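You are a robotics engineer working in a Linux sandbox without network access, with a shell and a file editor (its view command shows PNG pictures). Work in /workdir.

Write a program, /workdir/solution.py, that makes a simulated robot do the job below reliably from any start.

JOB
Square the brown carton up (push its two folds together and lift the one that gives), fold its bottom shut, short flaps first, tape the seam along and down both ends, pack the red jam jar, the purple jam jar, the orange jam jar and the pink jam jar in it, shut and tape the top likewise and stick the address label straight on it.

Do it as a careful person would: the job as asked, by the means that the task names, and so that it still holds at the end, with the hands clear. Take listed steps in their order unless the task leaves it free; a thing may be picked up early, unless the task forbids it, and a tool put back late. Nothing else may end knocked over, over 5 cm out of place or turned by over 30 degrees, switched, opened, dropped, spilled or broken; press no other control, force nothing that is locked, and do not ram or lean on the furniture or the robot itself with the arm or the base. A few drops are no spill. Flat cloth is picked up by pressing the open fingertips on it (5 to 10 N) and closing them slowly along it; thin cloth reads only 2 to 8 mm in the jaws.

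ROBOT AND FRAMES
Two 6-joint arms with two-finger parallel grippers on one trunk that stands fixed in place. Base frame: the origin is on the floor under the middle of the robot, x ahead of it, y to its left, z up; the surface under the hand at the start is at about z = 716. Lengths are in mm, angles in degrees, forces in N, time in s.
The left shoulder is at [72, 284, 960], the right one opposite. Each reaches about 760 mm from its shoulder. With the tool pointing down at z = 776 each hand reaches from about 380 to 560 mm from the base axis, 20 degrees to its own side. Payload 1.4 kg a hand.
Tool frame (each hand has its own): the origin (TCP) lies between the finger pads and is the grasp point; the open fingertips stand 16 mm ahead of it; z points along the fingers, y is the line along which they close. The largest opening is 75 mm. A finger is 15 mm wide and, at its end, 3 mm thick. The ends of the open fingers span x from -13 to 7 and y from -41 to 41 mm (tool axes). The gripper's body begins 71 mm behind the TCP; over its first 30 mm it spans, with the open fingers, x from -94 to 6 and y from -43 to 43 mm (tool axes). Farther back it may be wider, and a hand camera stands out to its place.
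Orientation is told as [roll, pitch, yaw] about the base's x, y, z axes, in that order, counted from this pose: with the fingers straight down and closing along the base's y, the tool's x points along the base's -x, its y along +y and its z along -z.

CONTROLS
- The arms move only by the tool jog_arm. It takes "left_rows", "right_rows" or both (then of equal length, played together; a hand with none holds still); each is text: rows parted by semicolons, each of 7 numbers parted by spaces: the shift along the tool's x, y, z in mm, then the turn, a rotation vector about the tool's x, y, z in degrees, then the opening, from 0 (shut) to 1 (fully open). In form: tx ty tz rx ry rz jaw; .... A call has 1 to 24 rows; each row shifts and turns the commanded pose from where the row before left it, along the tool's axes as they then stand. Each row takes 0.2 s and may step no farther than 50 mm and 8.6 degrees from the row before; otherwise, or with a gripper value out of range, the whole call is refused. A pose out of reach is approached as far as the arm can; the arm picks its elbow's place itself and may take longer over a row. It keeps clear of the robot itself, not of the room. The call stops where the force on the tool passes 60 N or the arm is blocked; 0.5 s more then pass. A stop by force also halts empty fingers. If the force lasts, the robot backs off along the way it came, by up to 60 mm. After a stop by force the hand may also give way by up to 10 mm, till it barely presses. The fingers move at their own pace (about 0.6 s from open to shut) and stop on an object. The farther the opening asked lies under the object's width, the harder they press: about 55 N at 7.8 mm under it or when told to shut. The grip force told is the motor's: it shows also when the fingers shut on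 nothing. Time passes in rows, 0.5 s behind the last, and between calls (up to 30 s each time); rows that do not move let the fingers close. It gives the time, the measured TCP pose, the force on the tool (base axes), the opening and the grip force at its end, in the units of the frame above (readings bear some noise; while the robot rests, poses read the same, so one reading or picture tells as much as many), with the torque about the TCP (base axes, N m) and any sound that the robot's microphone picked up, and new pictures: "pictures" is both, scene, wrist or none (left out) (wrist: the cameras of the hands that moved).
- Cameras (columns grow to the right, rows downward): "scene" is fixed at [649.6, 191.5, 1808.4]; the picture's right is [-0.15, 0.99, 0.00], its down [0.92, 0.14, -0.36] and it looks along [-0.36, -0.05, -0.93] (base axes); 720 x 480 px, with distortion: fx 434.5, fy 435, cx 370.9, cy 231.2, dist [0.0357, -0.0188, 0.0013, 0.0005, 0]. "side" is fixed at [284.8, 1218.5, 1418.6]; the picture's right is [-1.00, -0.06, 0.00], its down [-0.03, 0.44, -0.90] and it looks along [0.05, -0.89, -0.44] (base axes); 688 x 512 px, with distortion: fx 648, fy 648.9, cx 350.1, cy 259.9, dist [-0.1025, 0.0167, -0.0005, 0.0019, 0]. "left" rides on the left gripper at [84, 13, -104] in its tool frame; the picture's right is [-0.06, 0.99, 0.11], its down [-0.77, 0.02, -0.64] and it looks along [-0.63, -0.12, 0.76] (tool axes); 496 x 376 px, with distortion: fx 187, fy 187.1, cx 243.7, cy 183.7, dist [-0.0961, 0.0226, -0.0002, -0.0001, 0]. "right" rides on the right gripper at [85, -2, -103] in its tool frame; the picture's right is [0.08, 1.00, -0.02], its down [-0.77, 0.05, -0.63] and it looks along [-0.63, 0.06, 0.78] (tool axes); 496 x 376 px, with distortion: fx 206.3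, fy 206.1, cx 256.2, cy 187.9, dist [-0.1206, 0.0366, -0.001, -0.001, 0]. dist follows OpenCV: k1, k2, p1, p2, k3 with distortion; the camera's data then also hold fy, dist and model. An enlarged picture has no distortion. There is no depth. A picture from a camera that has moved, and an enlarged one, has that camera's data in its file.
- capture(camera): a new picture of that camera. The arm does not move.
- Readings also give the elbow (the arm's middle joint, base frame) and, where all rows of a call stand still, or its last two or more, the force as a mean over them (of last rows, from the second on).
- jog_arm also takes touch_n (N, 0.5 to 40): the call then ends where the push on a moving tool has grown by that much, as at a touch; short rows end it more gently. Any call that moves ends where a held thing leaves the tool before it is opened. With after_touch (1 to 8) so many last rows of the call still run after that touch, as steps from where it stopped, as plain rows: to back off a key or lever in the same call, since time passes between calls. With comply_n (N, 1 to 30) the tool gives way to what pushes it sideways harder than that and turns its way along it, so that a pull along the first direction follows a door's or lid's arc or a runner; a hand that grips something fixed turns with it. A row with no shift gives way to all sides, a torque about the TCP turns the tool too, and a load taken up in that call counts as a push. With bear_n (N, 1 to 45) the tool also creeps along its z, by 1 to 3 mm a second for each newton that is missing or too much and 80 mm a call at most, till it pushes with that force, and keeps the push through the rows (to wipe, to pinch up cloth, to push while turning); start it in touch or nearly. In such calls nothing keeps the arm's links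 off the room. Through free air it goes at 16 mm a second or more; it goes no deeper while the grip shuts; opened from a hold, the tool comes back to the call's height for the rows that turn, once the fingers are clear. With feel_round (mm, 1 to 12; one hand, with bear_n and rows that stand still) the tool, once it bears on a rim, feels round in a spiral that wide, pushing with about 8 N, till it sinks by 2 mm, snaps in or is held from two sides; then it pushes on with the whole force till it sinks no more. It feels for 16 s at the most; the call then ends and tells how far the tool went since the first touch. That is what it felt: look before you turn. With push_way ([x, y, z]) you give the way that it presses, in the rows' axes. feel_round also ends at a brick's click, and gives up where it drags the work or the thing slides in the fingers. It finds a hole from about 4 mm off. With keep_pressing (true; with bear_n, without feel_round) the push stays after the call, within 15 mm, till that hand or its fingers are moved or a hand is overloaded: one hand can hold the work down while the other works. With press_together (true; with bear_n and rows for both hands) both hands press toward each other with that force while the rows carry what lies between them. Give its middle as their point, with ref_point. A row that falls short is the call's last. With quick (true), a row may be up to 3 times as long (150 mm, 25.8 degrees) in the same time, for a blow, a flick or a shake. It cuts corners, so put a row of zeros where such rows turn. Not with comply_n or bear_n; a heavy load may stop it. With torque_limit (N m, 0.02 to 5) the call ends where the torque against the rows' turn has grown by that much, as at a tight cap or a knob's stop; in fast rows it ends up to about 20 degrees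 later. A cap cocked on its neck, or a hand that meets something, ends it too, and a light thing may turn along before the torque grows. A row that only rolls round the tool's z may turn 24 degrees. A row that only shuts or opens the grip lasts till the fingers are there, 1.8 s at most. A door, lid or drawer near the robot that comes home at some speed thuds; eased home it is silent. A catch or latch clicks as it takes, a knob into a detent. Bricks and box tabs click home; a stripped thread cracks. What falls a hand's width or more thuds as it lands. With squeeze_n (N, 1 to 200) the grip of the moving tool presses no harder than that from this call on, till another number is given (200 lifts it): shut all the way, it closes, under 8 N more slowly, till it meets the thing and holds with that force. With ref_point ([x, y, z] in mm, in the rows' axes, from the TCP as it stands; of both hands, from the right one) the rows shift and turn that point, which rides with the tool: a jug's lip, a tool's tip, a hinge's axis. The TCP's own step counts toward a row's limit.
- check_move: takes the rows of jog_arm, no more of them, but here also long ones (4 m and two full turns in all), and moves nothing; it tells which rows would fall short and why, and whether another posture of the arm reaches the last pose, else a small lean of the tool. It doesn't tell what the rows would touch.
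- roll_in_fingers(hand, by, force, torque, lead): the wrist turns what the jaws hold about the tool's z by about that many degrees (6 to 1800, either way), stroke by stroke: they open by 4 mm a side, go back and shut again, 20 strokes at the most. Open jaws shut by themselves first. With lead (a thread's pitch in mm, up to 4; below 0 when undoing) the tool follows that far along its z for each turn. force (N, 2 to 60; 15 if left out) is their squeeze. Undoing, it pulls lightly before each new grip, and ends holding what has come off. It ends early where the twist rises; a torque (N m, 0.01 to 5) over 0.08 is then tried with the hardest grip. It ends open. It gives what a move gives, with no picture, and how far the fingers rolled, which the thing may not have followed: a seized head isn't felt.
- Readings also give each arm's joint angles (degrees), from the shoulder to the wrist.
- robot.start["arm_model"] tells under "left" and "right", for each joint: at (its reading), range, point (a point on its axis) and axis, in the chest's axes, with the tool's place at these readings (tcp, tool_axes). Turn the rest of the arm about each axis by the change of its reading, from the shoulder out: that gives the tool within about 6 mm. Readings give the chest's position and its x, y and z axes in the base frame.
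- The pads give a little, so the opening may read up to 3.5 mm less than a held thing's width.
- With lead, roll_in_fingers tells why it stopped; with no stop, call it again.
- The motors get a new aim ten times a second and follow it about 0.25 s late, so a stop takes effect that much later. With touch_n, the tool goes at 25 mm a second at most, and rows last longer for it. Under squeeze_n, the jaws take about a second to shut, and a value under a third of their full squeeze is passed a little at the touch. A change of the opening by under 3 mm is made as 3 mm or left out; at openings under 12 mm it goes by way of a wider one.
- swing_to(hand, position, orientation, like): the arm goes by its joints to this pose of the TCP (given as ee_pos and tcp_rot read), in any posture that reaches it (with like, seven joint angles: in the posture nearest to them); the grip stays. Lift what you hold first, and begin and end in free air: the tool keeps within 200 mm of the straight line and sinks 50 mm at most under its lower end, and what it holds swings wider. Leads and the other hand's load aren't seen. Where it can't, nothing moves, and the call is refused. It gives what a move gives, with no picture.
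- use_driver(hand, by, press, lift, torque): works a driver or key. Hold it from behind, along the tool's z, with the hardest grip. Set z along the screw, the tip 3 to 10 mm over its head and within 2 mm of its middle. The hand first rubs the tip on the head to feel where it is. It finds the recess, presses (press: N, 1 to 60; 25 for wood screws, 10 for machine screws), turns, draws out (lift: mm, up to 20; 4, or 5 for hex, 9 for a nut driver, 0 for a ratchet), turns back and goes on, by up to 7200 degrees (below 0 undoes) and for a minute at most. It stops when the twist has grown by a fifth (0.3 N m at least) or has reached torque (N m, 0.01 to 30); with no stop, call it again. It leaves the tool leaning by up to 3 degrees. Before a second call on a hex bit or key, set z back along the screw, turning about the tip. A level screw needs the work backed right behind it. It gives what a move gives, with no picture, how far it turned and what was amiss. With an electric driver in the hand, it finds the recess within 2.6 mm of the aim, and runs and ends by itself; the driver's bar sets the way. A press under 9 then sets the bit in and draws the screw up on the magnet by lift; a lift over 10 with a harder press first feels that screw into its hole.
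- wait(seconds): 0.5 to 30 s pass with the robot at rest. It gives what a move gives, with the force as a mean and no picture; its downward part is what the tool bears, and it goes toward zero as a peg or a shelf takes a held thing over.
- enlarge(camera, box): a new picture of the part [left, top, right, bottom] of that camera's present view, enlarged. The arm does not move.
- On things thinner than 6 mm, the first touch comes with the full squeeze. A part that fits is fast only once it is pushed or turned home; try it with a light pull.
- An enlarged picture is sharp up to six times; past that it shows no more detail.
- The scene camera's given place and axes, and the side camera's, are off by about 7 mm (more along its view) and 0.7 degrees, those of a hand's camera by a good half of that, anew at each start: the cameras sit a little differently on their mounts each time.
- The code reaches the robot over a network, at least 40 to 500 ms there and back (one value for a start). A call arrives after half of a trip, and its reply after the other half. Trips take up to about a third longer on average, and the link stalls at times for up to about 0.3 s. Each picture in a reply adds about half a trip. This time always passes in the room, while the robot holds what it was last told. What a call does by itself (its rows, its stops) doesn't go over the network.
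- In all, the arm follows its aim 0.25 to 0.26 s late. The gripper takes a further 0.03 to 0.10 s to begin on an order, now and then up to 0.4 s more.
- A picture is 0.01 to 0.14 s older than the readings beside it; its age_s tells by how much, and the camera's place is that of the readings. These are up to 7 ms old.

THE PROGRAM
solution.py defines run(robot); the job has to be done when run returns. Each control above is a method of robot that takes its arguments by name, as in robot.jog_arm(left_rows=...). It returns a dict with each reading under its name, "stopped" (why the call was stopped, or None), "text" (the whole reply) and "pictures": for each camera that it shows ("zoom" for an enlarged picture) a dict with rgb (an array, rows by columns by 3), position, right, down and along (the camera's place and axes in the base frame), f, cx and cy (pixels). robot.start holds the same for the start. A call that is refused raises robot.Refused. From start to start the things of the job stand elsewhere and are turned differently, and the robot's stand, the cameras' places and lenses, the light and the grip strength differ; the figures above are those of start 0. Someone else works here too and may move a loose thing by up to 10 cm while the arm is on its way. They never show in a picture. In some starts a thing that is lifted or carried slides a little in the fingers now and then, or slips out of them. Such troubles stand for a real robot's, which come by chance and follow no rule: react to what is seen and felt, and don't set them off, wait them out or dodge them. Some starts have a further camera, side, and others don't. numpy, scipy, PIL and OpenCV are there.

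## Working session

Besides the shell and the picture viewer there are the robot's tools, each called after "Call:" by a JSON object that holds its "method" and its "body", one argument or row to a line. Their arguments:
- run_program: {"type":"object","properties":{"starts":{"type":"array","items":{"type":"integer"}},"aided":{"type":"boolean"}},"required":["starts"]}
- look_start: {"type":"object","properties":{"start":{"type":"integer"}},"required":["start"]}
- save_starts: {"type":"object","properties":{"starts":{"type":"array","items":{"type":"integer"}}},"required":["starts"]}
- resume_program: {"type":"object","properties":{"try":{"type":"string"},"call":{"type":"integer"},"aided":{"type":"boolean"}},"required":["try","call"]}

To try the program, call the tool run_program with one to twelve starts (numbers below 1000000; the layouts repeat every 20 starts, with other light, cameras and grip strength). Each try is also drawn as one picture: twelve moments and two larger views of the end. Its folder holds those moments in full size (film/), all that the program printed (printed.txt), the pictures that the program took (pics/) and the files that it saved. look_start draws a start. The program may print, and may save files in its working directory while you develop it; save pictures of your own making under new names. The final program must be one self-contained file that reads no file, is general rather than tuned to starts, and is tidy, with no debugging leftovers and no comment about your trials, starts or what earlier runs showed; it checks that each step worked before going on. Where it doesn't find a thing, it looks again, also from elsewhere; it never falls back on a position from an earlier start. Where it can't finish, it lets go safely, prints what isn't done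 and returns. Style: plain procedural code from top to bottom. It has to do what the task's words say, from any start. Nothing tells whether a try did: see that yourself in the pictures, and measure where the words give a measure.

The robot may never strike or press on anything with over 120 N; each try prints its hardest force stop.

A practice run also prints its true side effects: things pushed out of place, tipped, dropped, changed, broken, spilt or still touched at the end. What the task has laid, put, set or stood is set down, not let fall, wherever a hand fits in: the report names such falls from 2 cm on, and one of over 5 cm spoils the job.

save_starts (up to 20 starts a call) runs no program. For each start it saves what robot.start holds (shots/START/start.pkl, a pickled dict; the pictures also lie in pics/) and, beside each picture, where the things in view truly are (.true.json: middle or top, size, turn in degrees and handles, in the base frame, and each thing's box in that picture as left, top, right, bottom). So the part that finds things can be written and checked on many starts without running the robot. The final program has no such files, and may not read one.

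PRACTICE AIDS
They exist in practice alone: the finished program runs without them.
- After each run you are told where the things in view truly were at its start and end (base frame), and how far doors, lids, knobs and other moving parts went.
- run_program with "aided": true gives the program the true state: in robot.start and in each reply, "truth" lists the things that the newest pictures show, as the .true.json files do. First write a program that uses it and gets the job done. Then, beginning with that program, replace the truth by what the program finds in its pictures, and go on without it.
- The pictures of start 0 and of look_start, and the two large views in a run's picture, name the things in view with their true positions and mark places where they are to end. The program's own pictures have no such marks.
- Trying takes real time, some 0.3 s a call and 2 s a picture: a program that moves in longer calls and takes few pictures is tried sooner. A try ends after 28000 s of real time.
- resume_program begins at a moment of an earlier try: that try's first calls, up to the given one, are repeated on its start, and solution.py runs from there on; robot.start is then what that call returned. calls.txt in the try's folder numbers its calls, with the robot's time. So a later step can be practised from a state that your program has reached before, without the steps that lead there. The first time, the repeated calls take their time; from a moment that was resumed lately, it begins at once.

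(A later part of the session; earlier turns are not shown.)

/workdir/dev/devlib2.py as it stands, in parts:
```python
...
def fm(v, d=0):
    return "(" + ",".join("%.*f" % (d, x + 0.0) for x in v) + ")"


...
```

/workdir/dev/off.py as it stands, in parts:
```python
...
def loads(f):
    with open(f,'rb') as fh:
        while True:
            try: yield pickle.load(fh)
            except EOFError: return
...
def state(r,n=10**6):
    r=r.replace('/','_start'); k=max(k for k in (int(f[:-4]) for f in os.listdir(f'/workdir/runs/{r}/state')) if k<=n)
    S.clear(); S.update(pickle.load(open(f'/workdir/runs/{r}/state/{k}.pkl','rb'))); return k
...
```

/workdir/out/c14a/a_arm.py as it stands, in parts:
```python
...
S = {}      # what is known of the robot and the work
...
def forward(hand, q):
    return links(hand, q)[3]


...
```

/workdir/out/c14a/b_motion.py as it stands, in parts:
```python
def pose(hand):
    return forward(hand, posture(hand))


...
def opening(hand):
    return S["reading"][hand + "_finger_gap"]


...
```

```bash
cd /workdir && cat src/h_tape.py src/k_job.py
```

```text
# ---------------------------------------------------------------- the tape gun

def gun_grasp(for_taping, jaw):
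    """The left hand on the gun's handle. For taping it has to sit the other way round, for which the gun must lie across the arm's way."""
    point, R = (vec(-44, -17, -3), lean(X, 8, X)) if for_taping else (vec(-44, -17, 5), lean(X, 3, -X))
    return [hold("left", point, R, jaw, at=0 * X)]


def gun_in_hand(for_taping):
    """The gun's frame in the tool's axes, as a grasp should leave it."""
    _, point, R, *_ = gun_grasp(for_taping, 0.0)[0]
    return -point @ R, R.T


def see_gun(robot):
    S["gun"] = search(robot, "tape gun", find_gun, "left")
    S["things"]["gun"] = gun_boxes(S["gun"])
    return lying(S["gun"], GUN_HEIGHT)


def slide_gun(robot, by):
    """Slides the gun under a fingertip on its hub, for places where the robot's beam is in the way of a grasp."""
    def finger(along=0.0, down=0.0, onward=0.0):
        middle, A = lying(S["gun"], GUN_HEIGHT)
        point = middle + A @ HUB + 26 * UP + by * along - 12 * unit(by)
        return [hold("left", point, outward("left", point), 0.0, unit(by) * onward - UP * down)]

    reach(robot, ROOM, shifted(finger(), 70 * UP))
    see_gun(robot)
    reach(robot, ROOM, shifted(finger(), 70 * UP))
    work(robot, ROOM, shifted(finger(), 30 * UP), finger(), finger(0, 20), finger(0, 20, 12), finger(1, 20, 12), finger(1, 15), finger(1),
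         shifted(finger(1), 70 * UP), step=9)
    peek_gun(robot, "slid")  #DEV
    see_gun(robot)


def short_of_room(place):
    """How much farther out than at a place the gun has to lie for the hand to get round its handle."""
    return next((out for out in range(0, 100, 5) if ease(moved(lying(place + out * X, GUN_HEIGHT), gun_grasp(False, 1.0)), S["things"]) > 8), 0)


def take_gun(robot, for_taping):
    if not for_taping and short_of_room(S["gun"]):
        slide_gun(robot, (short_of_room(S["gun"]) + 15) * X)
    around = gun_grasp(for_taping, 1.0)
    frame = approach(robot, lying(S["gun"], GUN_HEIGHT), shifted(around, 75 * UP), see_gun)
    work(robot, frame, shifted(around, 50 * UP), around)
    grip(robot, 0.0)
    if not 12 < opening("left") < 32:
        raise Trouble("the tape gun was missed")
    S["in hand"] = origin, A = gun_in_hand(for_taping)
    S["things"].pop("gun")
    take_up(frame, gun_grasp(for_taping, 0.0), np.column_stack([origin + GUN_BALLS[:, :3] @ A.T, GUN_BALLS[:, 3]]), 4, origin + A @ vec(16, -15, 0))
    work(robot, frame, shifted(gun_grasp(for_taping, 0.0), 40 * UP))
    peek_gun(robot, "taken")  #DEV


def lay_gun(robot, for_taping, place):
    frame = lying(place, GUN_HEIGHT)
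    reach(robot, frame, shifted(gun_grasp(for_taping, 0.0), 40 * UP), step=22)
    work(robot, frame, gun_grasp(for_taping, 0.0), step=8)
    let_loose("left")
    work(robot, frame, gun_grasp(for_taping, 0.0))
    grip(robot, 0.8)
    work(robot, frame, shifted(gun_grasp(for_taping, 0.8), 75 * UP))
    S["gun"], S["things"]["gun"] = place, gun_boxes(place)
    peek_gun(robot, "laid")  #DEV


def roller_hold(x, z, slant, push=0 * X, y=0.0):
    """The gun with its roller at a place over the seam, its nose slanting down and back."""
    origin, A = S["in hand"]
    nose, back = -vec(cos(slant), 0, sin(slant)), vec(-sin(slant), 0, cos(slant))
    return [hold("left", vec(x, y, z), np.column_stack([nose, back, np.cross(nose, back)]) @ A.T, 0.0, vec(*push), origin + A @ (ROLLER + vec(0, -2.5, 2)))]


def tape_ran():
    """Whether tape was heard to come off the roll, and not to part, since this was last asked."""
    heard, S["heard"] = S["heard"], []
    return "rip" in heard and "snap" not in heard


def tape_near_half(robot, frame):
    """Rolls the tape up the near wall and on to the middle of the seam.
    Gives the carton's frame as the roller felt it, and whether the tape ran on the wall and on the seam."""
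    home_in(robot, frame, roller_hold(-100, 90, 76, y=70) + roller_hold(-135, 75, 74, y=35), step=15)
    home_in(robot, frame, roller_hold(-135, 45, 77, y=20) + roller_hold(-135, 8, 82))
    frame = home_in(robot, frame, roller_hold(-115.5, 8, 82, (5, 0, 0)), X)
    peek_gun(robot, "press", frame)  #DEV
    S["heard"].clear()
    home_in(robot, frame, roller_hold(-115.5, 20, 82, (5.5, 0, 1)) + roller_hold(-115.5, 42, 80, (5, 0, 1))
            + roller_hold(-112, 60, 75, (3, 0, 0.5)) + roller_hold(-90, 66, 73), step=6)
    on_wall = tape_ran()
    frame = home_in(robot, frame, roller_hold(-87, 62, 74, (0.5, 0, -6)) + roller_hold(-42, 62, 76, (0.5, 0, -6)), UP, step=6)
    peek_gun(robot, "half", frame)  #DEV
    return frame, on_wall, tape_ran()


def tape_far_half(robot, frame):
    """Rolls the tape on to the seam's end and down the far wall, and tips the gun till its blade cuts. Tells whether it did."""
    frame = home_in(robot, frame, roller_hold(30, 62, 65, (0.5, 0, -6)) + roller_hold(55, 62, 50, (0.5, 0, -6)), UP, degrees=3)
    home_in(robot, frame, roller_hold(88, 62, 32, (0, 0, -5)) + roller_hold(108, 62, 30, (0, 0, -2)) + roller_hold(124, 56, 30) + roller_hold(124, 40, 30), degrees=3)
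    on_top = tape_ran()
    frame = home_in(robot, frame, roller_hold(115.5, 39, 32, (-5, 0, -1)), X)
    peek_gun(robot, "wall", frame)  #DEV
    round_edge = tape_ran()
    home_in(robot, frame, roller_hold(115.5, 10, 32, (-5, 0, -1)))
    whole = on_top and round_edge and tape_ran()
    for slant in (50, 56, 62, 68):
        if "snap" not in S["heard"]:
            work(robot, frame, roller_hold(115.5, 12, slant, (-5, 0, -1)), step=8, degrees=3)
    peek_gun(robot, "cut", frame)  #DEV
    work(robot, frame, roller_hold(115.5, 12, 50), roller_hold(140, 15, 45), roller_hold(140, 100, 45), step=8)
    return whole and "snap" in S["heard"]


def tape_seam(robot):
    """Lays one strip of tape up the near wall, along the seam and down the far wall. The right hand holds the carton and makes way for it."""
    holding, beside = seam_holder(0), side_holder(0)
    for off in (0, 0, 6, -6):
        middle, A = see_standing(robot, (), ("left",))
        take_gun(robot, True)
        reach(robot, (middle, A), roller_hold(-60, 100, 78, y=170), step=25)
        frame, begun, ran = tape_near_half(robot, (middle + off * A[:, 1], A))
        if ran and holding is not beside:
            work(robot, (middle, A), holding, shifted(holding, vec(8, -10, 15)), shifted(beside, vec(20, 0, 15)), beside, side_holder(14), step=8)
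            holding = beside
        if ran:
            ran = tape_far_half(robot, frame) and begun
            work(robot, frame, roller_hold(20, 150, 60, y=170), step=25)
        else:
            work(robot, frame, roller_hold(-42, 62, 76), roller_hold(-42, 100, 90), roller_hold(-60, 100, 78, y=170))
        lay_gun(robot, True, S["park"])
        if ran:
            return work(robot, frame, beside, shifted(beside, vec(0, -50, 70)))
    raise Trouble("the tape did not run from end to end")


# ---------------------------------------------------------------- turning the carton over

def turn_over(robot):
    """Lifts the carton by two points under its middle of mass, so that its bottom swings down, and sets it down on that."""
    frame = approach(robot, carton_frame(), wall_clamp(-25, 90, 0, 40), see_standing)
    goal = lying(S["spot"], 0)
    work(robot, frame, wall_clamp(-25, -60, 0, 30), wall_clamp(-25, -60, 0), wall_clamp(-25, -60, 5), step=10)
    work(robot, goal, wall_clamp(-45, 190, 5, 0, 0.5), step=10)
    robot.wait(seconds=3)
    work(robot, goal, wall_clamp(-45, 165, 5), wall_clamp(-10, 140, 5), wall_clamp(25, 106, 5), step=6)
    work(robot, goal, wall_clamp(25, 110, 0), wall_clamp(25, 115, 0, 35), wall_clamp(25, 230, 0, 45))
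    note_carton(resting(lying(S["spot"], ON_BOTTOM)[0], (S["spot"][2], 90, 0), 90, 90, np.zeros(4)))
    watch_carton(robot)
    frame, feeler = see_standing(robot), [hold("right", vec(-35, -20, ON_FLAPS - 18), lean(X, 15, -X))]
    swing(robot, aside("left"))
    reach(robot, frame, shifted(feeler, 60 * UP))
    work(robot, frame, feeler, step=8)
    shut = lag_of(frame, *feeler)[2] < -11
    log("feeler", fm(lag_of(frame, *feeler)))  #DEV
    work(robot, frame, shifted(feeler, 60 * UP))
    if shut:
        note_carton(resting(frame[0] + (ON_FLAPS - ON_BOTTOM) * UP, (S["carton"][YAW], 90, 0), 90, 0, np.full(4, 90)))
        raise Trouble("the carton has not turned over")


# ---------------------------------------------------------------- where to work

def work_spot():
    """Where on the table the standing carton can be folded, taped and turned over."""
    S["in hand"] = gun_in_hand(True)
    stages = [[far_pinch(0.7)], shifted([near_folder(0, 0)], -30 * X), shifted([left_folder(0, 0)], 30 * Y), shifted(right_bender(0, 0.6), 0, 30),
              right_bender(46, 0.0), [both_holder(5), near_holder(90, 6)], [left_folder(90, 11), right_folder(90, 9)], side_holder(14)]
    stages += [roller_hold(*at) for at in ((-130, 75, 78, 0 * X, 35), (-125, 5, 82), (-20, 62, 76), (128, 62, 30), (128, -3, 32), (115, -3, 54))]
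    stages += [roller_hold(-113, 48, 79) + seam_holder(16)]
    stages = [moved((height * UP, np.eye(3)), stage) for height in (ON_FLAPS, ON_BOTTOM) for stage in stages]
    bulk = grid(np.linspace(-104, 104, 5), np.linspace(-79, 79, 4), (0, 60, 170), [10])
    places = grid(np.arange(380, 480, 10), np.arange(-130, 170, 10), np.arange(16, 50, 4))
    return best_place(places, bulk, stages, ("carton",), norm((places - (425, -40, 28)) * (1, 0.4, 3)) / 10)


def gun_park():
    """Where the gun can lie across the left arm's way, clear of the carton as it is squared up and as it stands."""
    bulk = np.vstack([GUN_BALLS + (0, 0, GUN_HEIGHT, 0), [(*point, 0) for point in (HUB, ROLLER, vec(-10, -15, 0))]])
    stages = [shifted(gun_grasp(for_taping, 0.8), height * UP) for for_taping in (False, True) for height in (GUN_HEIGHT, 100)]
    places = grid(np.arange(200, 620, 16), np.arange(100, 640, 16), np.r_[-132:-30:8, 40:140:8])
    del S["things"]["gun"]
    middle, A = lying(squaring_place()[0], 60)
    S["things"]["work"] = [(middle + 20 * A[:, 0], A, vec(235, 130, 60)), (*lying(S["spot"] - (0, 0, 6), 100), vec(125, 100, 100))]
    best = best_place(places, bulk, stages, (), norm(places - S["gun"]) / 40)
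    S["things"].update(work=[], gun=gun_boxes(S["gun"]))
    return best


# ---------------------------------------------------------------- the job

def look_round(robot):
    """Finds all things, and chooses where the carton is to stand and the gun to lie in the meantime."""
    get_to_know_arms(robot)
    take_stock(robot)
    note_carton(S["carton"])
    S["spot"], most = work_spot()
    log("spot", fm(S["spot"]), round(most))  #DEV
    S["park"], most = gun_park()
    log("park", fm(S["park"]), round(most))  #DEV
    S["gun's home"] = S["gun"] + min(short_of_room(S["gun"]), 35) * X


def ready_gun(robot):
    """Lays the gun out of the work's way, and so that it can be taken for taping."""
    take_gun(robot, False)
    lay_gun(robot, False, S["park"])


def shut_and_tape(robot):
    if flap(ALL).max() > 15:
        see_flaps(robot)
    set_right(robot)
    fold_flaps(robot)
    tape_seam(robot)
    if not is_shut(robot):
        raise Trouble("the flaps are not shut")


def return_gun(robot):
    take_gun(robot, False)
    lay_gun(robot, False, S["gun's home"])


def clear_hand(robot, hand):
    """Eases a hand off what it presses on, puts back what it carries, and draws it away."""
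    move(robot, **{hand: (*pose(hand), None)}, or_less=True)
    if S["load"][hand][1].any() and opening(hand) < 8:
        let_loose(hand)
    if hand in S["taken"]:
        work(robot, ROOM, [hold(hand, fingertip(hand) + 60 * UP, pose(hand)[1])], or_less=True)
        reach(robot, ROOM, shifted(S["taken"][hand], 40 * UP), step=22)
        work(robot, ROOM, S["taken"][hand], step=8, or_less=True)
        let_loose(hand)
    free = [hold(hand, fingertip(hand), pose(hand)[1], min(opening(hand) / 75 + 0.25, 1.0))]
    work(robot, ROOM, free, free, free, shifted(free, 40 * UP, 30), shifted(free, 100 * UP, 30), or_less=True)


def let_go(robot):
    for hand in sorted(HANDS, key=lambda hand: hand in S["taken"]):
        for _ in range(2):
            try:
                clear_hand(robot, hand)
                break
            except (Trouble, robot.Refused) as trouble:
                print("The %s hand could not be cleared: %s." % (hand, trouble))


STEPS = [("find the things", look_round),
         ("lay the tape gun ready", ready_gun),
         ("square the carton up", square_up),
         ("stand the carton up", stand_up),
         ("shut and tape the bottom", shut_and_tape),
         ("turn the carton over", turn_over),
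         ("set the carton straight", set_right),
         *[("pack the %s jam jar" % colour, lambda robot, colour=colour: pack_jar(robot, colour)) for colour in JAMS],
         ("shut and tape the top", shut_and_tape),
         ("put the tape gun back", return_gun),
         ("stick the label on", stick_label)]


def run(robot):
    robot = begin(robot)  #DEV
    wake(robot)
    for k, (name, step) in enumerate(STEPS):
        log("=====", k, name, round(time.time() - DEV["t0"]))  #DEV
        for _ in range(4):
            try:
                step(robot)
                break
            except (Trouble, robot.Refused) as trouble:
                print("Could not %s: %s." % (name, trouble))
                log("TROUBLE", trouble, where(trouble))  #DEV
                let_go(robot)
        else:
            return print("Not done: %s." % ", ".join(name for name, _ in STEPS[k:]))
    print("The carton is packed, taped and labelled.")
    log("===== ALL DONE", round(time.time() - DEV["t0"]))  #DEV
```

```bash
cd /workdir && cat dev/f; echo; dev/f 090 57 2 14 2 | cut -c1-260
```

```text
#!/bin/bash
# usage: f run start nth before [after]   (terse log round the nth TROUBLE)
cd /workdir; dev/t "$@" | grep -v "~lean\|HANDS" | sed 's/ ytrs ([-0-9,]*)//; s/([-0-9_,]*)(/(/; s/ ERR.*//; s/  */ /g; s/ hand : row [0-9]* //; s/the arm would meet the other arm/MEET/; s/shut_and_tape:[0-9]* //; s/ g2[12]\..*//' | cut -c1-150

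[744] >> heard: snap
[747] >> heard: rip
[748] @ wall gun (209,-2,157) y-3 t89 carton (-4,-7,-9) y2 in hand (10,-8,5) roller (115,2,41) F (-6,-2,0) R (-1,-57,45)
[749] >> heard: rip
[750] >> heard: rip
[752] >> heard: snap
[753] @ cut gun (170,5,144) y-4 t88 carton (-7,-7,-9) y3 in hand (11,-7,4) roller (109,10,8) F (-5,-2,-1) R (-3,-56,45)
[761] @ laid gun (577,382,753) y-61 t0 g59.7 ['rip', 'rip', 'snap']
[762] see 1 (368,29,775) y38 t91 r0 sk92 (90,90,90,90) (0.92)
[765] gun (577.3,383.4,-61.2) 0.63 0.94
[770] @ taken gun (568,377,784) y-61 t2 in hand (8,-3,-4)
[777] >> heard: rip
[780] @ press gun (-152,-10,138) y-23 t87 carton (-8,4,0) y0 in hand (15,6,2) roller (-116,3,6) F (4,-9,-9) R (-7,-46,55)
[781] >> heard: snap, rip, rip
[785] TROUBLE the hand is held back tape_seam:1878 tape_near_half:1845 home_in:1166
[790] >> heard: snap
[797] see 3 (378,33,775) y36 t91 r0 sk92 (90,90,90,90) (0.93,0.91)
```

```bash
cd /workdir && cat dev/t; ls runs | tail -14; grep -n "TROUBLE" runs/090_start57/printed.txt | cut -c1-200
```

```text
#!/bin/bash
# usage: t run start nth before [after]
dev/l $1 0 $2 | grep -v "   lag" | awk -v n=$3 -v b=$4 -v a=${5:-0} '{L[NR]=$0} /TROUBLE/{c++; if(c==n)k=NR} END{for(i=k-b;i<=k+a;i++)print L[i]}' | cut -c1-190 | sed 's/ sd[0-9.]*//; s/(0,0,0,0)(/(/; s/out of reach, approached as far as the arm can//'
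089_start53
089_start54
090_start42
090_start43
090_start44
090_start45
090_start51
090_start53
090_start54
090_start55
090_start56
090_start57
090_start59
090_start60
```

```bash
cd /workdir && ls runs/090_start57; cat dev/l; dev/l 090 0 57 | grep -n "TROUBLE" | cut -c1-200
```

```text
calls.txt
film
film.png
fits.pkl
log.txt
moves.pkl
pics
printed.txt
solution.py
state
views
#!/bin/bash
# usage: l run from starts...
r=$1; f=$2; shift; shift
for s in "$@"; do echo "== $s"; awk -v f=$f '{n=substr($1,2)+0} n>=f' /workdir/runs/${r}_start$s/log.txt | grep -v -E "sight|calib|lid " | cut -c1-230 | sed 's/ t-\?0 r-\?0//g; s/-0\([,) ]\)/0\1/g; s/nan/_/g; s/ t90 r-\?0//'; done
113:[275] TROUBLE the hand is held back shut_and_tape:2190 tape_seam:1878 tape_near_half:1848 home_in:1166
388:[785] TROUBLE the hand is held back shut_and_tape:2190 tape_seam:1878 tape_near_half:1845 home_in:1166
420:[862] TROUBLE the hand is held back shut_and_tape:2190 tape_seam:1878 tape_near_half:1845 home_in:1166
492:[978] TROUBLE the hand is held back shut_and_tape:2190 tape_seam:1878 tape_near_half:1845 home_in:1166
610:[1165] TROUBLE the hand is held back shut_and_tape:2190 tape_seam:1878 tape_near_half:1848 home_in:1166
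```

```bash
cd /workdir && dev/l 090 0 57 | sed -n '88,113p' | sed 's/  */ /g; s/ ytrs ([-0-9,]*)//' | cut -c1-190; echo ....; dev/l 090 0 57 | sed -n '283,390p' | grep -v "~lean\|HANDS" | sed 's/  */ /g; s/ ytrs ([-0-9,]*)//; s/ ERR.*//' | cut -c1-170
```

```text
[238] lag (2,-1,0)
[239] >> heard: rip, rip
[239] lag (-1,0,-1)
[240] lag (14,-9,5)
[241] lag (15,-2,-3)
[242] @ wall gun (213,-2,153) y-2 t90 carton (-2,2,-6) y0 in hand (7,-8,9) roller (116,2,42) F (-4,-1,0) R (-2,-48,49) g21.9 []
[243] >> heard: rip
[243] lag (7,-5,7)
[244] lag (7,-4,-1)
[245] lag (7,-3,-1)
[246] lag (6,-3,-1)
[248] >> heard: snap
[249] @ cut gun (174,-4,138) y-4 t89 carton (-12,4,-6) y3 in hand (9,-7,9) roller (105,8,4) F (-4,0,0) R (-9,-46,49) g21.9 ['rip', 'snap']
[257] @ laid gun (580,382,753) y-61 t0 g59.7 ['rip', 'snap']
[258] see 1 (361,29,849) y31 sk88 (0,0,0,0)(90,90,90,90) (0.89) sd1.1 ERR (1,1,1) y-1 sk0 (_,_,0,_)(0,0,0,0)
[261] gun (579.9,383.6,-61.1) 0.60 0.94
[266] @ taken gun (573,379,786) y-60 t1 in hand (3,-3,1) g21.9 ['rip', 'snap']
[269] lag (-2,-4,4)
[270] lag (-1,1,-2)
[271] lag (-1,-3,0)
[272] lag (-23,-5,1)
[273] @ press gun (-155,0,144) y2 t90 carton (-7,-5,-1) y-3 in hand (10,5,7) roller (-115,5,7) F (3,-1,-1) R (-11,-55,53) g21.9 ['rip', 'snap']
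[274] >> heard: rip
[274] lag (-1,0,-3)
[275] lag (46,-55,48)
[275] TROUBLE the hand is held back shut_and_tape:2190 tape_seam:1878 tape_near_half:1848 home_in:1166
....
[654] >> heard: rip, rip, rip, rip
[654] lag (1,-6,1)
[655] lag (-1,-3,0)
[656] >> heard: rip
[656] lag (-3,-3,-4)
[657] >> heard: rip
[657] lag (5,-12,5)
[658] lag (6,-1,-3)
[659] @ wall gun (210,-8,157) y-3 t89 carton (-4,-1,-9) y2 in hand (10,-7,4) roller (116,1,42) F (-5,-2,-1) R (-1,-50,46) g21.9 ['rip']
[660] >> heard: rip
[660] lag (2,-6,-1)
[661] lag (2,-5,3)
[662] lag (2,-2,1)
[663] >> heard: snap, rip, snap, rip, snap, rip, snap, rip
[664] @ cut gun (172,-2,140) y-4 t88 carton (-8,1,-9) y3 in hand (12,-8,4) roller (109,11,5) F (-5,-2,-1) R (-5,-49,46) g21.9 ['snap', 'rip', 'snap', 'rip']
[672] @ laid gun (581,382,753) y-61 t0 g59.7 ['snap', 'rip', 'snap', 'rip']
[673] see 1 (379,36,775) y34 t91 r0 sk92 (90,90,90,90)(90,90,90,90) (0.92) sd1.2
[676] gun (581.6,384.1,-61.1) 0.63 0.92
[681] @ taken gun (576,380,784) y-61 t1 in hand (6,-3,-4) g21.9 ['snap', 'rip', 'snap', 'rip']
[684] lag (-3,-8,0)
[685] lag (-1,-2,1)
[686] lag (-2,-10,1)
[687] lag (-1,1,-3)
[688] >> heard: rip
[688] lag (-12,-6,-1)
[689] lag (-12,-5,1)
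[690] @ press gun (-150,0,142) y-9 t89 carton (-8,-2,0) y0 in hand (12,6,1) roller (-115,5,7) F (4,-7,-7) R (-8,-51,54) g21.9 ['rip', 'snap', 'rip', 'rip']
[691] >> heard: snap, rip, rip
[691] lag (8,-2,-7)
[692] lag (-5,2,-7)
[693] lag (-4,7,-7)
[694] lag (-3,8,-8)
[696] >> heard: rip, rip, rip
[696] lag (4,-1,-9)
[697] @ half gun (-64,1,212) y5 t91 carton (-1,-4,-9) y-2 in hand (10,2,0) roller (-46,1,62) F (0,-4,-11) R (-3,-54,46) g21.9 ['rip', 'rip', 'rip']
[698] >> heard: rip, rip
[698] lag (2,-8,1)
[699] >> heard: rip
[699] lag (0,-3,1)
[700] >> heard: rip
[700] lag (-1,-4,-5)
[701] lag (-1,-3,-1)
[702] >> heard: rip
[702] lag (9,-12,5)
[703] lag (10,-2,-1)
[704] @ wall gun (211,-6,154) y-2 t89 carton (-3,-2,-8) y2 in hand (8,-8,4) roller (115,2,40) F (-5,-2,-1) R (0,-51,47) g21.9 ['rip']
[705] >> heard: rip
[705] lag (2,-8,-1)
[706] lag (2,-5,2)
[707] >> heard: snap, rip, snap, rip, snap
[708] @ cut gun (170,-2,141) y-3 t89 carton (-7,0,-8) y3 in hand (11,-7,4) roller (109,10,6) F (-5,-1,-1) R (-3,-50,47) g21.9 ['rip', 'snap', 'rip', 'snap']
[716] @ laid gun (579,383,753) y-61 t0 g59.7 ['rip', 'snap', 'rip', 'snap']
[717] see 1 (373,33,775) y36 t91 r0 sk92 (90,90,90,90)(90,90,90,90) (0.92) sd1.2
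[720] gun (578.8,384.3,-61.1) 0.63 0.92
[725] @ taken gun (571,379,785) y-61 t1 in hand (6,-3,-4) g21.9 ['rip', 'snap', 'rip', 'snap']
[728] lag (-2,-8,0)
[729] lag (0,-1,0)
[730] lag (-2,-9,-1)
[731] lag (0,-1,-1)
[732] lag (-13,-7,0)
[733] lag (-13,-5,1)
[734] @ press gun (-152,6,139) y-13 t89 carton (-8,-8,0) y-1 in hand (15,6,2) roller (-115,5,7) F (4,-7,-7) R (-7,-58,55) g21.9 ['rip', 'snap', 'rip', 'snap']
[735] lag (11,-5,-4)
[736] lag (-4,4,-9)
[737] lag (-5,7,-9)
[738] lag (-3,10,-10)
[739] >> heard: rip
[740] >> heard: rip, rip
[740] lag (5,-1,-11)
[741] @ half gun (-66,9,212) y7 t91 carton (-1,-11,-10) y-3 in hand (11,2,2) roller (-47,1,62) F (0,-6,-12) R (-3,-60,44) g21.9 ['rip', 'rip']
[742] >> heard: rip
[742] lag (2,-8,1)
[743] lag (-1,-3,1)
[744] >> heard: snap
[744] lag (-3,-1,-7)
[745] lag (-2,-1,0)
[746] lag (9,-13,5)
[747] >> heard: rip
[747] lag (9,-2,-2)
[748] @ wall gun (209,-2,157) y-3 t89 carton (-4,-7,-9) y2 in hand (10,-8,5) roller (115,2,41) F (-6,-2,0) R (-1,-57,45) g21.9 ['rip']
[749] >> heard: rip
[749] lag (3,-8,-2)
[750] >> heard: rip
[750] lag (3,-5,3)
[751] lag (3,-2,1)
[752] >> heard: snap
[753] @ cut gun (170,5,144) y-4 t88 carton (-7,-7,-9) y3 in hand (11,-7,4) roller (109,10,8) F (-5,-2,-1) R (-3,-56,45) g21.9 ['rip', 'rip', 'snap']
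[761] @ laid gun (577,382,753) y-61 t0 g59.7 ['rip', 'rip', 'snap']
[762] see 1 (368,29,775) y38 t91 r0 sk92 (90,90,90,90)(90,90,90,90) (0.92) sd1.3
[765] gun (577.3,383.4,-61.2) 0.63 0.94
[770] @ taken gun (568,377,784) y-61 t2 in hand (8,-3,-4) g21.9 ['rip', 'rip', 'snap']
[773] lag (-2,-10,0)
[774] lag (0,-2,-2)
[775] lag (-1,-11,-1)
[776] lag (1,0,-3)
[777] >> heard: rip
[777] lag (-12,-10,1)
[778] lag (-12,-7,2)
[779] lag (-12,-3,2)
[780] @ press gun (-152,-10,138) y-23 t87 carton (-8,4,0) y0 in hand (15,6,2) roller (-116,3,6) F (4,-9,-9) R (-7,-46,55) g21.9 ['rip', 'rip', 'snap', 'rip']
[781] >> heard: snap, rip, rip
[781] lag (14,-6,-5)
[782] lag (-5,4,-10)
[783] lag (-5,9,-10)
[784] lag (-3,11,-10)
[785] TROUBLE the hand is held back shut_and_tape:2190 tape_seam:1878 tape_near_half:1845 home_in:1166
[790] >> heard: snap
[797] see 3 (378,33,775) y36 t91 r0 sk92 (90,90,90,90)(90,90,90,90) (0.93,0.91) sd0.6
```

```bash
cd /workdir && dev/l 090 0 57 | sed -n '1,8p;72,88p' | sed 's/  */ /g; s/ ytrs ([-0-9,]*)//; s/ ERR.*//' | cut -c1-190; echo ....; dev/l 090 0 57 | sed -n '262,283p' | grep -v "HANDS" | sed 's/  */ /g; s/ ytrs ([-0-9,]*)//; s/ ERR.*//' | cut -c1-170; grep -n "def peek_gun" -A28 dev/devlib2.py
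```

```text
== 57
[0] ===== 0 find the things 0
[59] gun (423.7,184.5,1.7) 0.87 0.91
[60] label (368.3,360.1,-24.8) 0.92 1.00
[60] tray (0.95,480.00,-444.00,9.00,204.00)
[61] spot (420,-40,28) 30
[61] park (584,388,-60) 30
[61] ===== 1 lay the tape gun ready 136
[219] gun (584.2,377.5,-62.1) 0.63 0.92
[224] @ taken gun (578,372,785) y-62 t1 in hand (3,-3,2) g21.9 []
[227] lag (-2,-3,5)
[228] lag (-1,2,-3)
[229] lag (-1,1,0)
[230] lag (-16,-1,1)
[231] @ press gun (-151,1,145) y3 t90 carton (-8,-1,-1) y-1 in hand (10,6,7) roller (-115,1,7) F (3,0,0) R (22,7,52) g21.9 []
[232] >> heard: rip, rip
[232] lag (-2,3,-4)
[233] >> heard: rip, rip
[233] lag (7,3,-5)
[234] >> heard: rip
[234] lag (-1,0,-5)
[235] @ half gun (-57,4,212) y7 t92 carton (-3,-1,-6) y-2 in hand (7,2,6) roller (-41,0,62) F (1,0,-7) R (27,5,46) g21.9 ['rip', 'rip', 'rip']
[235] !! HANDS 12 / 36 -10
[238] >> heard: rip, rip, rip
[238] lag (2,-1,0)
....
[622] see 1 (383,37,776) y31 t91 r0 sk92 (90,90,90,90)(90,90,90,90) (1.00) sd1.2
[627] @ held (382,36,774) y32 sk92 (90,90,90,_)(90,90,89,90) L(378,43,174) F(0,-1,-2) g0 R(445,-7,102) F(0,2,-16) g0
[628] see 1 (383,37,776) y31 t91 r0 sk92 (90,90,90,90)(90,90,90,90) (0.99) sd1.2
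[631] gun (581.2,383.7,-61.2) 0.63 0.94
[636] @ taken gun (576,380,784) y-61 t1 in hand (6,-3,-4) g21.9 ['snap']
[639] lag (-4,-8,1)
[640] lag (-1,-2,1)
[641] lag (-2,-8,0)
[642] lag (-1,-2,1)
[643] >> heard: rip
[643] lag (-13,-5,0)
[644] @ press gun (-150,1,142) y-8 t89 carton (-9,-1,-1) y0 in hand (14,6,1) roller (-115,5,8) F (4,-4,-5) R (23,6,52) g21.9 ['snap', 'rip']
[645] >> heard: snap, rip, rip
[645] lag (4,-1,-8)
[646] lag (-3,4,-8)
[647] lag (-3,8,-8)
[648] lag (-3,8,-7)
[649] >> heard: rip
[650] >> heard: rip, rip
[650] lag (3,0,-9)
[651] @ half gun (-60,1,211) y5 t91 carton (-4,-2,-9) y0 in hand (11,2,1) roller (-45,0,62) F (1,-3,-10) R (27,6,44) g21.9 ['rip', 'rip']
[654] >> heard: rip, rip, rip, rip
187:def peek_gun(robot, tag, frame=None):
188-    o = []
189-    if DEV.get("peek", True) and "truth" in robot.start:
190-        DEV["truths"] = [look(robot, "left" if frame is None else "scene")["truth"]]
191-        t = truth("red tape gun")
192-        if t: o = ["gun", fm(t["centre"]), "y%.0f t%.0f" % (t["yaw"], t["tilt"])]
193-        c = best_true(S["carton"]) if t and frame is not None else None
194-        if c is not None:
195-            C, m = about(2, c[YAW]), carton_slabs(np.nan_to_num(c))[0][:4].mean(axis=0)
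196-            o = ["gun", fm((t["centre"] - m) @ C - 3 * Y), "y%.0f t%.0f" % (wrap(t["yaw"] - c[YAW], 180), t["tilt"]), "carton", fm((m - frame[0]) @ frame[1]), "y%.0f" % (c[YAW] - S["carton"][YAW])]
197-        if t and len(S["load"]["left"][0]):
198-            p, R = pose("left"); o += ["in hand", fm(S["in hand"][1].T @ (R.T @ (t["centre"] - p) - S["in hand"][0]))]
199-    if frame is not None:
200-        at = S["in hand"][0] + S["in hand"][1] @ (ROLLER + vec(0, -2.5, 2))
201-        o += ["roller", fm((fingertip("left", at) - frame[0]) @ frame[1]), "F", fm(felt("left", at) @ frame[1]), "R", fm((fingertip("right") - frame[0]) @ frame[1])]
202-    log("@", tag, *o, "g%.1f" % opening("left"), S["heard"][-4:])
203-
204-
205-def tell_lid(view, value, lid):
206-    T = [(norm(vec(*t["centre"][:2]) - lid[:2]), k, t) for k, t in enumerate(t for t in view["truth"] if t["name"] == "jam jar")]
207-    e = min(T, key=lambda x: x[0]) if T else None
208-    log("lid " if view["camera"] == "scene" else "LID", "%.2f" % value, fm(lid, 1), *(("#%d" % e[1], "ERR", fm(vec(*lid[:3]) - (*e[2]["centre"][:2], e[2]["foot_top_z"][1]))) if e else ()))
209-
210-
211-def peek_jars(robot, tag, frame=None):
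212-    o = []
213-    if DEV.get("peek", True) and "truth" in robot.start:
214-        look(robot, "right")
215-        p, R = pose("right")
```

```bash
cd /workdir && grep -n "def after_call" -A22 dev/devlib2.py; sed -n '272,282p' runs/090_start57/calls.txt | cut -c1-200; grep -n "swing_to" runs/090_start57/calls.txt | cut -c1-100; grep ">>" runs/090_start57/log.txt | grep -v "heard" | cut -c1-220; cat dev/tr.py
```

```text
45:def after_call(reply):
46-    with open("moves.pkl", "ab") as fh:
47-        pickle.dump((DEV["n"], reply["clock"], {h: (S["sent"][h], motor_angles(h), S["aim"][h], DEV["tracks"].get(h)) for h in HANDS}, DEV["truth"]), fh)
48-    save_state()
49-
50-
51-def begin(robot, resume=None):
52-    robot = Counting(robot)
53-    if resume:
54-        n = max(k for k in (int(f[:-4]) for f in os.listdir("/workdir/runs/%s/state" % resume[0])) if k <= resume[1])
55-        S.update(pickle.load(open("/workdir/runs/%s/state/%d.pkl" % (resume[0], n), "rb")))
56-        DEV["n"] = resume[1]; S.setdefault("unsure", set()); S.setdefault("taken", {})
57-    DEV["truth"] = robot.start.get("truth", [])
58-    return robot
59-
60-
61-def keep_view(view):
62-    view["n"], view["truth"] = DEV["n"], DEV["truth"]
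63-    if DEV["keep"]:
64-        os.makedirs("views", exist_ok=True)
65-        v = dict(view, rgb=cv2.imencode(".jpg", view["rgb"], [cv2.IMWRITE_JPEG_QUALITY, 97, cv2.IMWRITE_JPEG_SAMPLING_FACTOR, cv2.IMWRITE_JPEG_SAMPLING_FACTOR_444])[1], truth=DEV["truth"])
66-        pickle.dump(v, open("views/%03d_%s.pkl" % (DEV["n"], view["camera"]), "wb"))
67-
272 510.3 s jog_arm
273 510.4 s capture
274 514.3 s jog_arm
275 518.5 s jog_arm
276 520.3 s jog_arm
277 524.0 s jog_arm
278 524.8 s jog_arm
279 526.4 s jog_arm
280 530.6 s jog_arm
281 534.4 s jog_arm
282 536.1 s jog_arm
# usage: tr.py run/start from to : hands per call in the carton's frame of the first call
exec(open('/workdir/dev/off.py').read())
r=sys.argv[1]; state(r,int(sys.argv[2])); o,A=carton_frame(); last=None
for n in range(int(sys.argv[2]),int(sys.argv[3])+1):
    if state(r,n)!=n: continue
    s=[]
    for h in HANDS:
        p,R=forward(h,S['aim'][h][:6]); s+=[h[0],fm((fingertip(h)-o)@A),'aim',fm((p+R@FINGERTIP-o)@A),'F',fm(felt(h)@A)]
    if s!=last: print(n,*s)
    last=s
```

```bash
cd /workdir && cat dev/off.py; sed -n '1,45p' dev/devlib2.py; python3 dev/tr.py 090/57 272 277
```

```text
import glob,sys,os
for _f in sorted(glob.glob('/workdir/src/[a-y]_*.py'))+['/workdir/dev/devlib2.py']: exec(compile(open(_f).read(),_f,'exec'))
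os.makedirs('/tmp/w',exist_ok=True); os.chdir('/tmp/w'); os.system('rm -rf /tmp/w/my /tmp/w/log.txt /tmp/w/moves.pkl')
def read_pose(h): return vec(*S['reading'][h+'_ee_pos']),Rotation.from_euler('xyz',S['reading'][h+'_tcp_rot'],degrees=True).as_matrix()@DOWN_POSE
def loads(f):
    with open(f,'rb') as fh:
        while True:
            try: yield pickle.load(fh)
            except EOFError: return
class Fake:
    Refused=Exception
    def __init__(s,n):
        s.start=pickle.load(open('/workdir/shots/%d/start.pkl'%n,'rb')); s.r=dict(s.start); S['reading']=s.r; s.p={h:read_pose(h) for h in HANDS}
    def capture(s,camera):
        pic=dict(s.start['pictures'][camera])
        if camera in HANDS:
            k=S['reading']; S['reading']=s.start; p0,R0=read_pose(camera); S['reading']=k; p,R=s.p[camera]; D=R@R0.T
            pic['position']=p+D@(pic['position']-p0)
            for k in ('right','down','along'): pic[k]=D@pic[k]
        return dict(s.r,pictures={camera:pic})
    def enlarge(s,camera,box): return dict(s.r,pictures={'zoom':s.start['pictures'][camera]})
    def wait(s,seconds): s.r['clock']+=seconds; return dict(s.r)
    def jog_arm(s,**k):
        for h in HANDS:
            if h+'_rows' not in k: continue
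            rows=np.array([r.split() for r in k[h+'_rows'].split(';')],float); assert len(rows)<=24 and norm(rows[:,:3]).max()<=50 and norm(rows[:,3:6]).max()<=8.6,rows
            p,R=s.p[h]
            for r in rows: p,R=p+R@r[:3],R@from_rotvec(r[3:6])
            s.p[h]=p,R; s.r[h+'_ee_pos']=list(p); s.r[h+'_tcp_rot']=list(Rotation.from_matrix(R@DOWN_POSE).as_euler('xyz',degrees=True)); s.r[h+'_finger_gap']=75*r[6]
        s.r['clock']+=len(rows)*.2+.8; s.r['text']='clock'
        return dict(s.r)
def state(r,n=10**6):
    r=r.replace('/','_start'); k=max(k for k in (int(f[:-4]) for f in os.listdir(f'/workdir/runs/{r}/state')) if k<=n)
    S.clear(); S.update(pickle.load(open(f'/workdir/runs/{r}/state/{k}.pkl','rb'))); return k
def pair(a,b):
    g=norm(a[:,None,:3]-b[None,:,:3])-a[:,None,3]-b[None,:,3]; return '%.0f%s'%(g.min(),fm(np.unravel_index(g.argmin(),g.shape)))
def onto(a,slabs):
    g=np.array([box_gap(a[:,None],*s) for s in zip(*slabs)]); return ' '.join('s%d:%.0f(b%d)'%(k,x.min(),x.argmin()) for k,x in enumerate(g) if x.min()<15)

import pickle, os, json, time, zlib
from PIL import Image
DEV = {"n": 0, "t0": time.time(), "draw": False, "keep": True, "k": 0, "truth": []}
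np.set_printoptions(precision=1, suppress=True, linewidth=200)


def log(*a):
    with open("log.txt", "a") as fh:
        print("[%d]" % DEV["n"], *a, file=fh)


class Counting:
    def __init__(self, robot):
        self._r = robot
        self.start = robot.start
        self.Refused = robot.Refused

    def __getattr__(self, name):
        f = getattr(self._r, name)

        def g(**k):
            if name == "jog_arm" and "sent" in S: save_state()
            r = f(**k)
            DEV["n"] += 1
            if "truth" in r:
                DEV["truth"] = r["truth"]
            for line in r["text"].split("\n"):
                if name in ("jog_arm", "wait") and not line.startswith(("left_", "right_", "clock", "chest", "left joints", "right joints", "stops so")):
                    log("   >>", line[:200])
            return r
        return g


def save_state():
    os.makedirs("state", exist_ok=True)
    s = dict(S)
    s["reading"] = {k: v for k, v in S["reading"].items() if k not in ("pictures", "truth")}
    if "scene" in s:
        s["scene"] = {k: v for k, v in s["scene"].items() if k != "hues"}
        s["scene"]["rgb"] = s["scene"]["rgb"][:, :, :0]
    pickle.dump(s, open("state/%d.pkl" % DEV["n"], "wb"))


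def after_call(reply):
272 l (-111,-18,193) aim (-87,-20,193) F (3,-4,-1) r (12,-55,53) aim (-19,-72,-12) F (-1,-0,-13)
274 l (-47,-18,255) aim (-45,-21,252) F (-0,-3,-1) r (21,-58,53) aim (-19,-72,-12) F (-3,-0,-13)
275 l (-34,-2,190) aim (-6,-8,190) F (4,-4,-2) r (23,-60,53) aim (-19,-72,-12) F (-3,-0,-13)
276 l (-15,-2,189) aim (-6,-8,190) F (1,-5,-2) r (29,-63,57) aim (23,-60,53) F (-1,0,-1)
277 l (-13,-3,190) aim (-6,-8,190) F (0,-4,-2) r (23,-79,179) aim (21,-80,180) F (-0,-1,1)
```

```bash
cd /workdir && grep -E "^\[27[2-6]\]" runs/090_start57/log.txt | cut -c1-200; cat > /tmp/q.py <<'E'
exec(open('/workdir/dev/off.py').read())
r=sys.argv[1]
for n,c,d,t in loads('/workdir/runs/%s/moves.pkl'%r.replace('/','_start')):
    if n in map(int,sys.argv[3:]):
        s,m,a,tr=d[sys.argv[2]]
        print(n,'sent',s,'motor',m,'aim',a)
        if len(sys.argv)==4: print(tr[:,6:12])
E
python3 /tmp/q.py 090/57 left 275; python3 /tmp/q.py 090/57 left 227 229 230 232 233 234 639 642 643 645 646 647
```

```text
[272]    lag (-23,-5,1)
[273] @ press gun (-155,0,144) y2 t90 carton (-7,-5,-1) y-3 in hand (10,5,7) roller (-115,5,7) F (3,-1,-1) R (-11,-55,53) g21.9 ['rip', 'snap']
[274]    >> heard: rip
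[274]    lag (-1,-0,-3)
[275]    lag (46,-55,48)
[275] TROUBLE the hand is held back shut_and_tape:2190 tape_seam:1878 tape_near_half:1848 home_in:1166
275 sent [-38.8  -1.3 117.5 -16.8 108.7 -10. ] motor [-40.1  -1.2 119.5 -11.2 112.4 -12.7] aim [-37.9   0.3 119.  -10.  111.6 -10.1   0. ]
[]
227 sent [-54.  -15.8 123.4 -20.6  96.7 -15.4] motor [-54.3 -14.9 125.7 -15.7  96.3 -13.8] aim [-53.  -14.3 125.1 -12.8 100.1 -15.5   0. ]
229 sent [-61.5  -4.5 129.  -37.5  88.   -8.2] motor [-61.7  -3.3 130.5 -32.6  87.7  -7.5] aim [-60.6  -2.8 130.6 -29.6  91.6  -8.6   0. ]
230 sent [-56.3  -4.3 128.8 -38.   86.1  -0.7] motor [-58.   -3.2 130.8 -32.8  89.1  -5. ] aim [-55.3  -2.7 130.4 -30.   89.8  -1.5   0. ]
232 sent [-43.4  -4.4 116.2 -24.  107.5 -14.9] motor [-43.7  -3.9 118.2 -20.6 106.8 -13.6] aim [-42.5  -2.8 117.8 -16.5 110.7 -14.9   0. ]
233 sent [-37.7   0.4 115.8 -16.7 112.1  -9.5] motor [-38.2  -1.  115.9 -20.7 113.  -10.9] aim [-36.8   2.  117.4 -10.  114.9  -9.5   0. ]
234 sent [-36.7   0.5 115.8 -16.7 113.1  -9.3] motor [-37.1  -1.1 115.8 -20.3 113.7 -10.5] aim [-35.8   2.  117.3 -10.  115.8  -9.4   0. ]
639 sent [-54.2  -9.9 136.6 -39.6  94.2 -15.7] motor [-53.8 -10.4 139.  -33.6  94.4 -14.4] aim [-53.2  -8.4 138.2 -31.8  97.6 -15.8   0. ]
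642 sent [-61.6   8.2 135.9 -57.   85.6  -8.5] motor [-61.5   8.1 138.6 -51.5  85.5  -7.9] aim [-60.7   9.8 137.4 -49.   89.2  -9.    0. ]
643 sent [-56.2   7.  137.4 -57.5  83.9  -1. ] motor [-57.6   7.3 139.3 -51.4  88.5  -5.4] aim [-55.2   8.6 138.9 -49.5  87.6  -1.8   0. ]
645 sent [-43.8   1.5 128.5 -42.3 104.7 -15.3] motor [-43.7   1.  130.8 -38.1 105.3 -15.1] aim [-42.9   3.1 130.  -34.8 108.  -15.3   0. ]
646 sent [-43.3   2.6 128.9 -43.9 105.2 -15.2] motor [-43.2   1.9 130.8 -40.1 105.7 -14.7] aim [-42.4   4.3 130.4 -36.3 108.5 -15.3   0. ]
647 sent [-43.5   2.6 130.6 -45.5 105.  -15.2] motor [-43.3   2.  132.  -42.5 105.5 -14.7] aim [-42.6   4.2 132.1 -38.  108.3 -15.3   0. ]
```

```bash
cd /workdir && cat > /tmp/q2.py <<'E'
exec(open('/workdir/dev/off.py').read())
r=sys.argv[1]
for n in map(int,sys.argv[2:]):
    k=state(r,n); p,R=pose('left')
    print(k,fm(S['base']['left'][0],1),fm(S['offsets']['left'],1),'table %.1f'%S['table'],'p',fm(p),'z',fm(R[:,2]*57.3),'y',fm(R[:,1]*57.3),'aim',fm(forward('left',S['aim']['left'][:6])[0]),'gun',fm(S['gun']),opening('left'))
E
python3 /tmp/q2.py 090/57 220 221 222 223 262 263 264 265 632 633 634 635 678 679 680; ls runs/090_start57/pics | awk -F_ '$1>=225 && $1<=290 || $1>=636 && $1<=665' | tr '\n' ' '
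```

```text
220 (72.8,306.0,960.1) (1.0,0.3,0.3,2.5,3.6,-0.9) table 724.8 p (547,410,822) z (4,-7,-57) y (-51,-27,-0) aim (549,408,822) gun (584,377,-62) 73.2
221 (72.8,306.0,960.1) (1.0,0.3,0.3,2.5,3.6,-0.9) table 724.8 p (547,409,748) z (4,-7,-57) y (-51,-27,-0) aim (549,408,747) gun (584,377,-62) 73.2
222 (72.8,306.0,960.1) (1.0,0.3,0.3,2.5,3.6,-0.9) table 724.8 p (548,409,747) z (4,-7,-57) y (-51,-27,-0) aim (549,408,747) gun (584,377,-62) 21.9
223 (72.8,306.0,960.1) (1.0,0.3,0.3,2.5,3.6,-0.9) table 724.8 p (543,407,781) z (3,-8,-57) y (-51,-27,1) aim (549,408,787) gun (584,377,-62) 21.9
262 (72.8,306.0,960.1) (1.0,0.3,0.3,2.5,3.6,-0.9) table 724.8 p (540,416,818) z (4,-7,-57) y (-50,-28,0) aim (544,414,822) gun (580,384,-61) 74.8
263 (72.8,306.0,960.1) (1.0,0.3,0.3,2.5,3.6,-0.9) table 724.8 p (542,415,749) z (4,-7,-57) y (-50,-28,-0) aim (544,414,747) gun (580,384,-61) 74.8
264 (72.8,306.0,960.1) (1.0,0.3,0.3,2.5,3.6,-0.9) table 724.8 p (543,416,747) z (4,-7,-57) y (-50,-28,-0) aim (544,414,747) gun (580,384,-61) 21.9
265 (72.8,306.0,960.1) (1.0,0.3,0.3,2.5,3.6,-0.9) table 724.8 p (538,413,782) z (3,-8,-57) y (-50,-28,1) aim (544,414,787) gun (580,384,-61) 21.9
632 (72.8,306.0,960.1) (1.0,0.3,0.3,2.5,3.6,-0.9) table 724.8 p (544,421,825) z (4,-7,-57) y (-50,-28,-0) aim (545,414,822) gun (581,384,-61) 73.7
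633 (72.8,306.0,960.1) (1.0,0.3,0.3,2.5,3.6,-0.9) table 724.8 p (544,420,752) z (4,-7,-57) y (-50,-28,-0) aim (545,414,747) gun (581,384,-61) 73.7
634 (72.8,306.0,960.1) (1.0,0.3,0.3,2.5,3.6,-0.9) table 724.8 p (544,420,752) z (4,-7,-57) y (-50,-28,-0) aim (545,414,747) gun (581,384,-61) 21.9
635 (72.8,306.0,960.1) (1.0,0.3,0.3,2.5,3.6,-0.9) table 724.8 p (540,417,785) z (3,-7,-57) y (-50,-28,1) aim (545,414,787) gun (581,384,-61) 21.9
678 (72.8,306.0,960.1) (1.0,0.3,0.3,2.5,3.6,-0.9) table 724.8 p (544,419,753) z (4,-7,-57) y (-50,-28,-0) aim (545,414,747) gun (582,384,-61) 74.8
679 (72.8,306.0,960.1) (1.0,0.3,0.3,2.5,3.6,-0.9) table 724.8 p (544,420,752) z (4,-7,-57) y (-50,-28,-1) aim (545,414,747) gun (582,384,-61) 21.9
680 (72.8,306.0,960.1) (1.0,0.3,0.3,2.5,3.6,-0.9) table 724.8 p (540,417,786) z (3,-7,-57) y (-50,-28,1) aim (545,414,787) gun (582,384,-61) 21.9
225_zoom.json 225_zoom.png 226_left.json 226_left.png 231_zoom.json 231_zoom.png 233_zoom.json 233_zoom.png 235_zoom.json 235_zoom.png 238_zoom.json 238_zoom.png 243_zoom.json 243_zoom.png 244_left.json 244_left.png 245_zoom.json 245_zoom.png 247_scene.json 247_scene.png 248_zoom.json 248_zoom.png 250_scene.json 250_scene.png 251_zoom.json 251_zoom.png 256_left.json 256_left.png 264_scene.json 264_scene.png 268_scene.json 268_scene.png 275_scene.json 275_scene.png 282_scene.json 282_scene.png 290_left.json 290_left.png 637_zoom.json 637_zoom.png 642_zoom.json 642_zoom.png 646_zoom.json 646_zoom.png 647_zoom.json 647_zoom.png 648_left.json 648_left.png 652_zoom.json 652_zoom.png 654_zoom.json 654_zoom.png 656_zoom.json 656_zoom.png 658_zoom.json 658_zoom.png 660_zoom.json 660_zoom.png 662_zoom.json 662_zoom.png 665_zoom.json 665_zoom.png 
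```

```bash
cd /workdir && cat > /tmp/q3.py <<'E'
exec(open('/workdir/dev/off.py').read())
import matplotlib
matplotlib.use('Agg')
import matplotlib.pyplot as plt
E
python3 /tmp/q3.py 2>&1 | tail -1; cat > /tmp/q3.py <<'E'
exec(open('/workdir/dev/off.py').read())
for r in sys.argv[2:]:
  state(r); h=sys.argv[1]; o=[]; last=None
  for n,c,d,t in loads('/workdir/runs/%s/moves.pkl'%r.replace('/','_start')):
    s,m,a,tr=d[h]
    if abs(abs(a[0])-80)<1 and abs(a[2]-90)<1:
        e=forward(h,m)[0]-forward(h,s)[0]
        if last is None or n>last+12: o.append('%d%s'%(n,fm(e)))
        last=n
  print(r,*o)
E
python3 /tmp/q3.py left 090/57 090/59 090/60 090/42 090/44;python3 /tmp/q3.py right 090/57 090/59 090/60 090/42 090/44
```

```text
ModuleNotFoundError: No module named 'matplotlib'
090/57 2(-1,-0,-3) 57(0,0,-2) 389(-1,4,-1) 413(-2,2,-1) 447(-1,3,0) 480(-2,3,1) 515(-2,2,0)
090/59 2(-2,0,-1) 57(2,1,0) 119(2,-1,-1) 275(0,-3,3) 299(2,-4,1) 332(1,-3,2) 368(1,-4,2) 401(2,-2,4) 562(4,-1,2) 594(4,-2,5)
090/60 2(0,-3,-3) 57(3,3,0) 232(-1,4,-0) 275(0,3,-2) 354(-2,0,1) 441(0,4,-1) 502(-3,-3,-1) 543(-1,-5,2) 578(-2,-3,-0) 612(2,-2,2) 731(0,-2,2) 774(1,2,6) 792(2,3,1) 819(2,-3,1) 846(-1,0,-1) 873(2,-5,3)
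090/42 2(1,-1,-2) 57(0,-1,-1) 119(-3,-0,-1) 281(1,-1,-4) 353(-0,1,-1) 408(2,-1,-3) 452(0,1,-1) 486(2,1,-1) 521(1,1,-1) 554(1,0,-1) 650(5,3,-1) 693(3,2,1) 711(3,2,-0) 743(2,1,3)
090/44 2(-1,2,-1) 56(2,3,-0) 270(4,1,4) 294(2,-1,2) 327(3,0,2) 361(2,-2,0) 395(2,-1,1) 561(4,1,0) 579(2,3,1) 614(3,3,3)
090/57 2(0,1,-0) 57(1,1,-2) 118(1,1,0) 413(3,2,-4) 445(2,1,-3) 480(3,1,-4) 515(2,0,-4)
090/59 2(0,0,-2) 57(2,1,-0) 299(-1,-0,-7) 332(1,-4,-6) 366(-1,-2,-5) 401(-1,-2,-6) 427(-1,-3,-8) 562(4,-4,-6) 602(3,-3,-9)
090/60 2(-1,-0,-1) 57(2,-0,-0) 132(2,-1,2) 510(-0,1,-3) 543(-3,-7,-3) 578(1,-5,-3) 612(1,-2,-3) 792(3,0,-5)
090/42 2(0,1,-2) 57(1,1,-2) 452(3,3,-3) 486(3,-0,-4) 521(4,1,-1) 554(3,0,-1) 711(3,2,-1) 752(5,1,2)
090/44 2(-0,4,-2) 56(2,-1,-1) 117(2,-1,-1) 294(2,-0,1) 327(3,-0,-1) 361(3,-0,-1) 395(1,3,-1) 579(-0,1,-2) 622(5,-0,-2)
```

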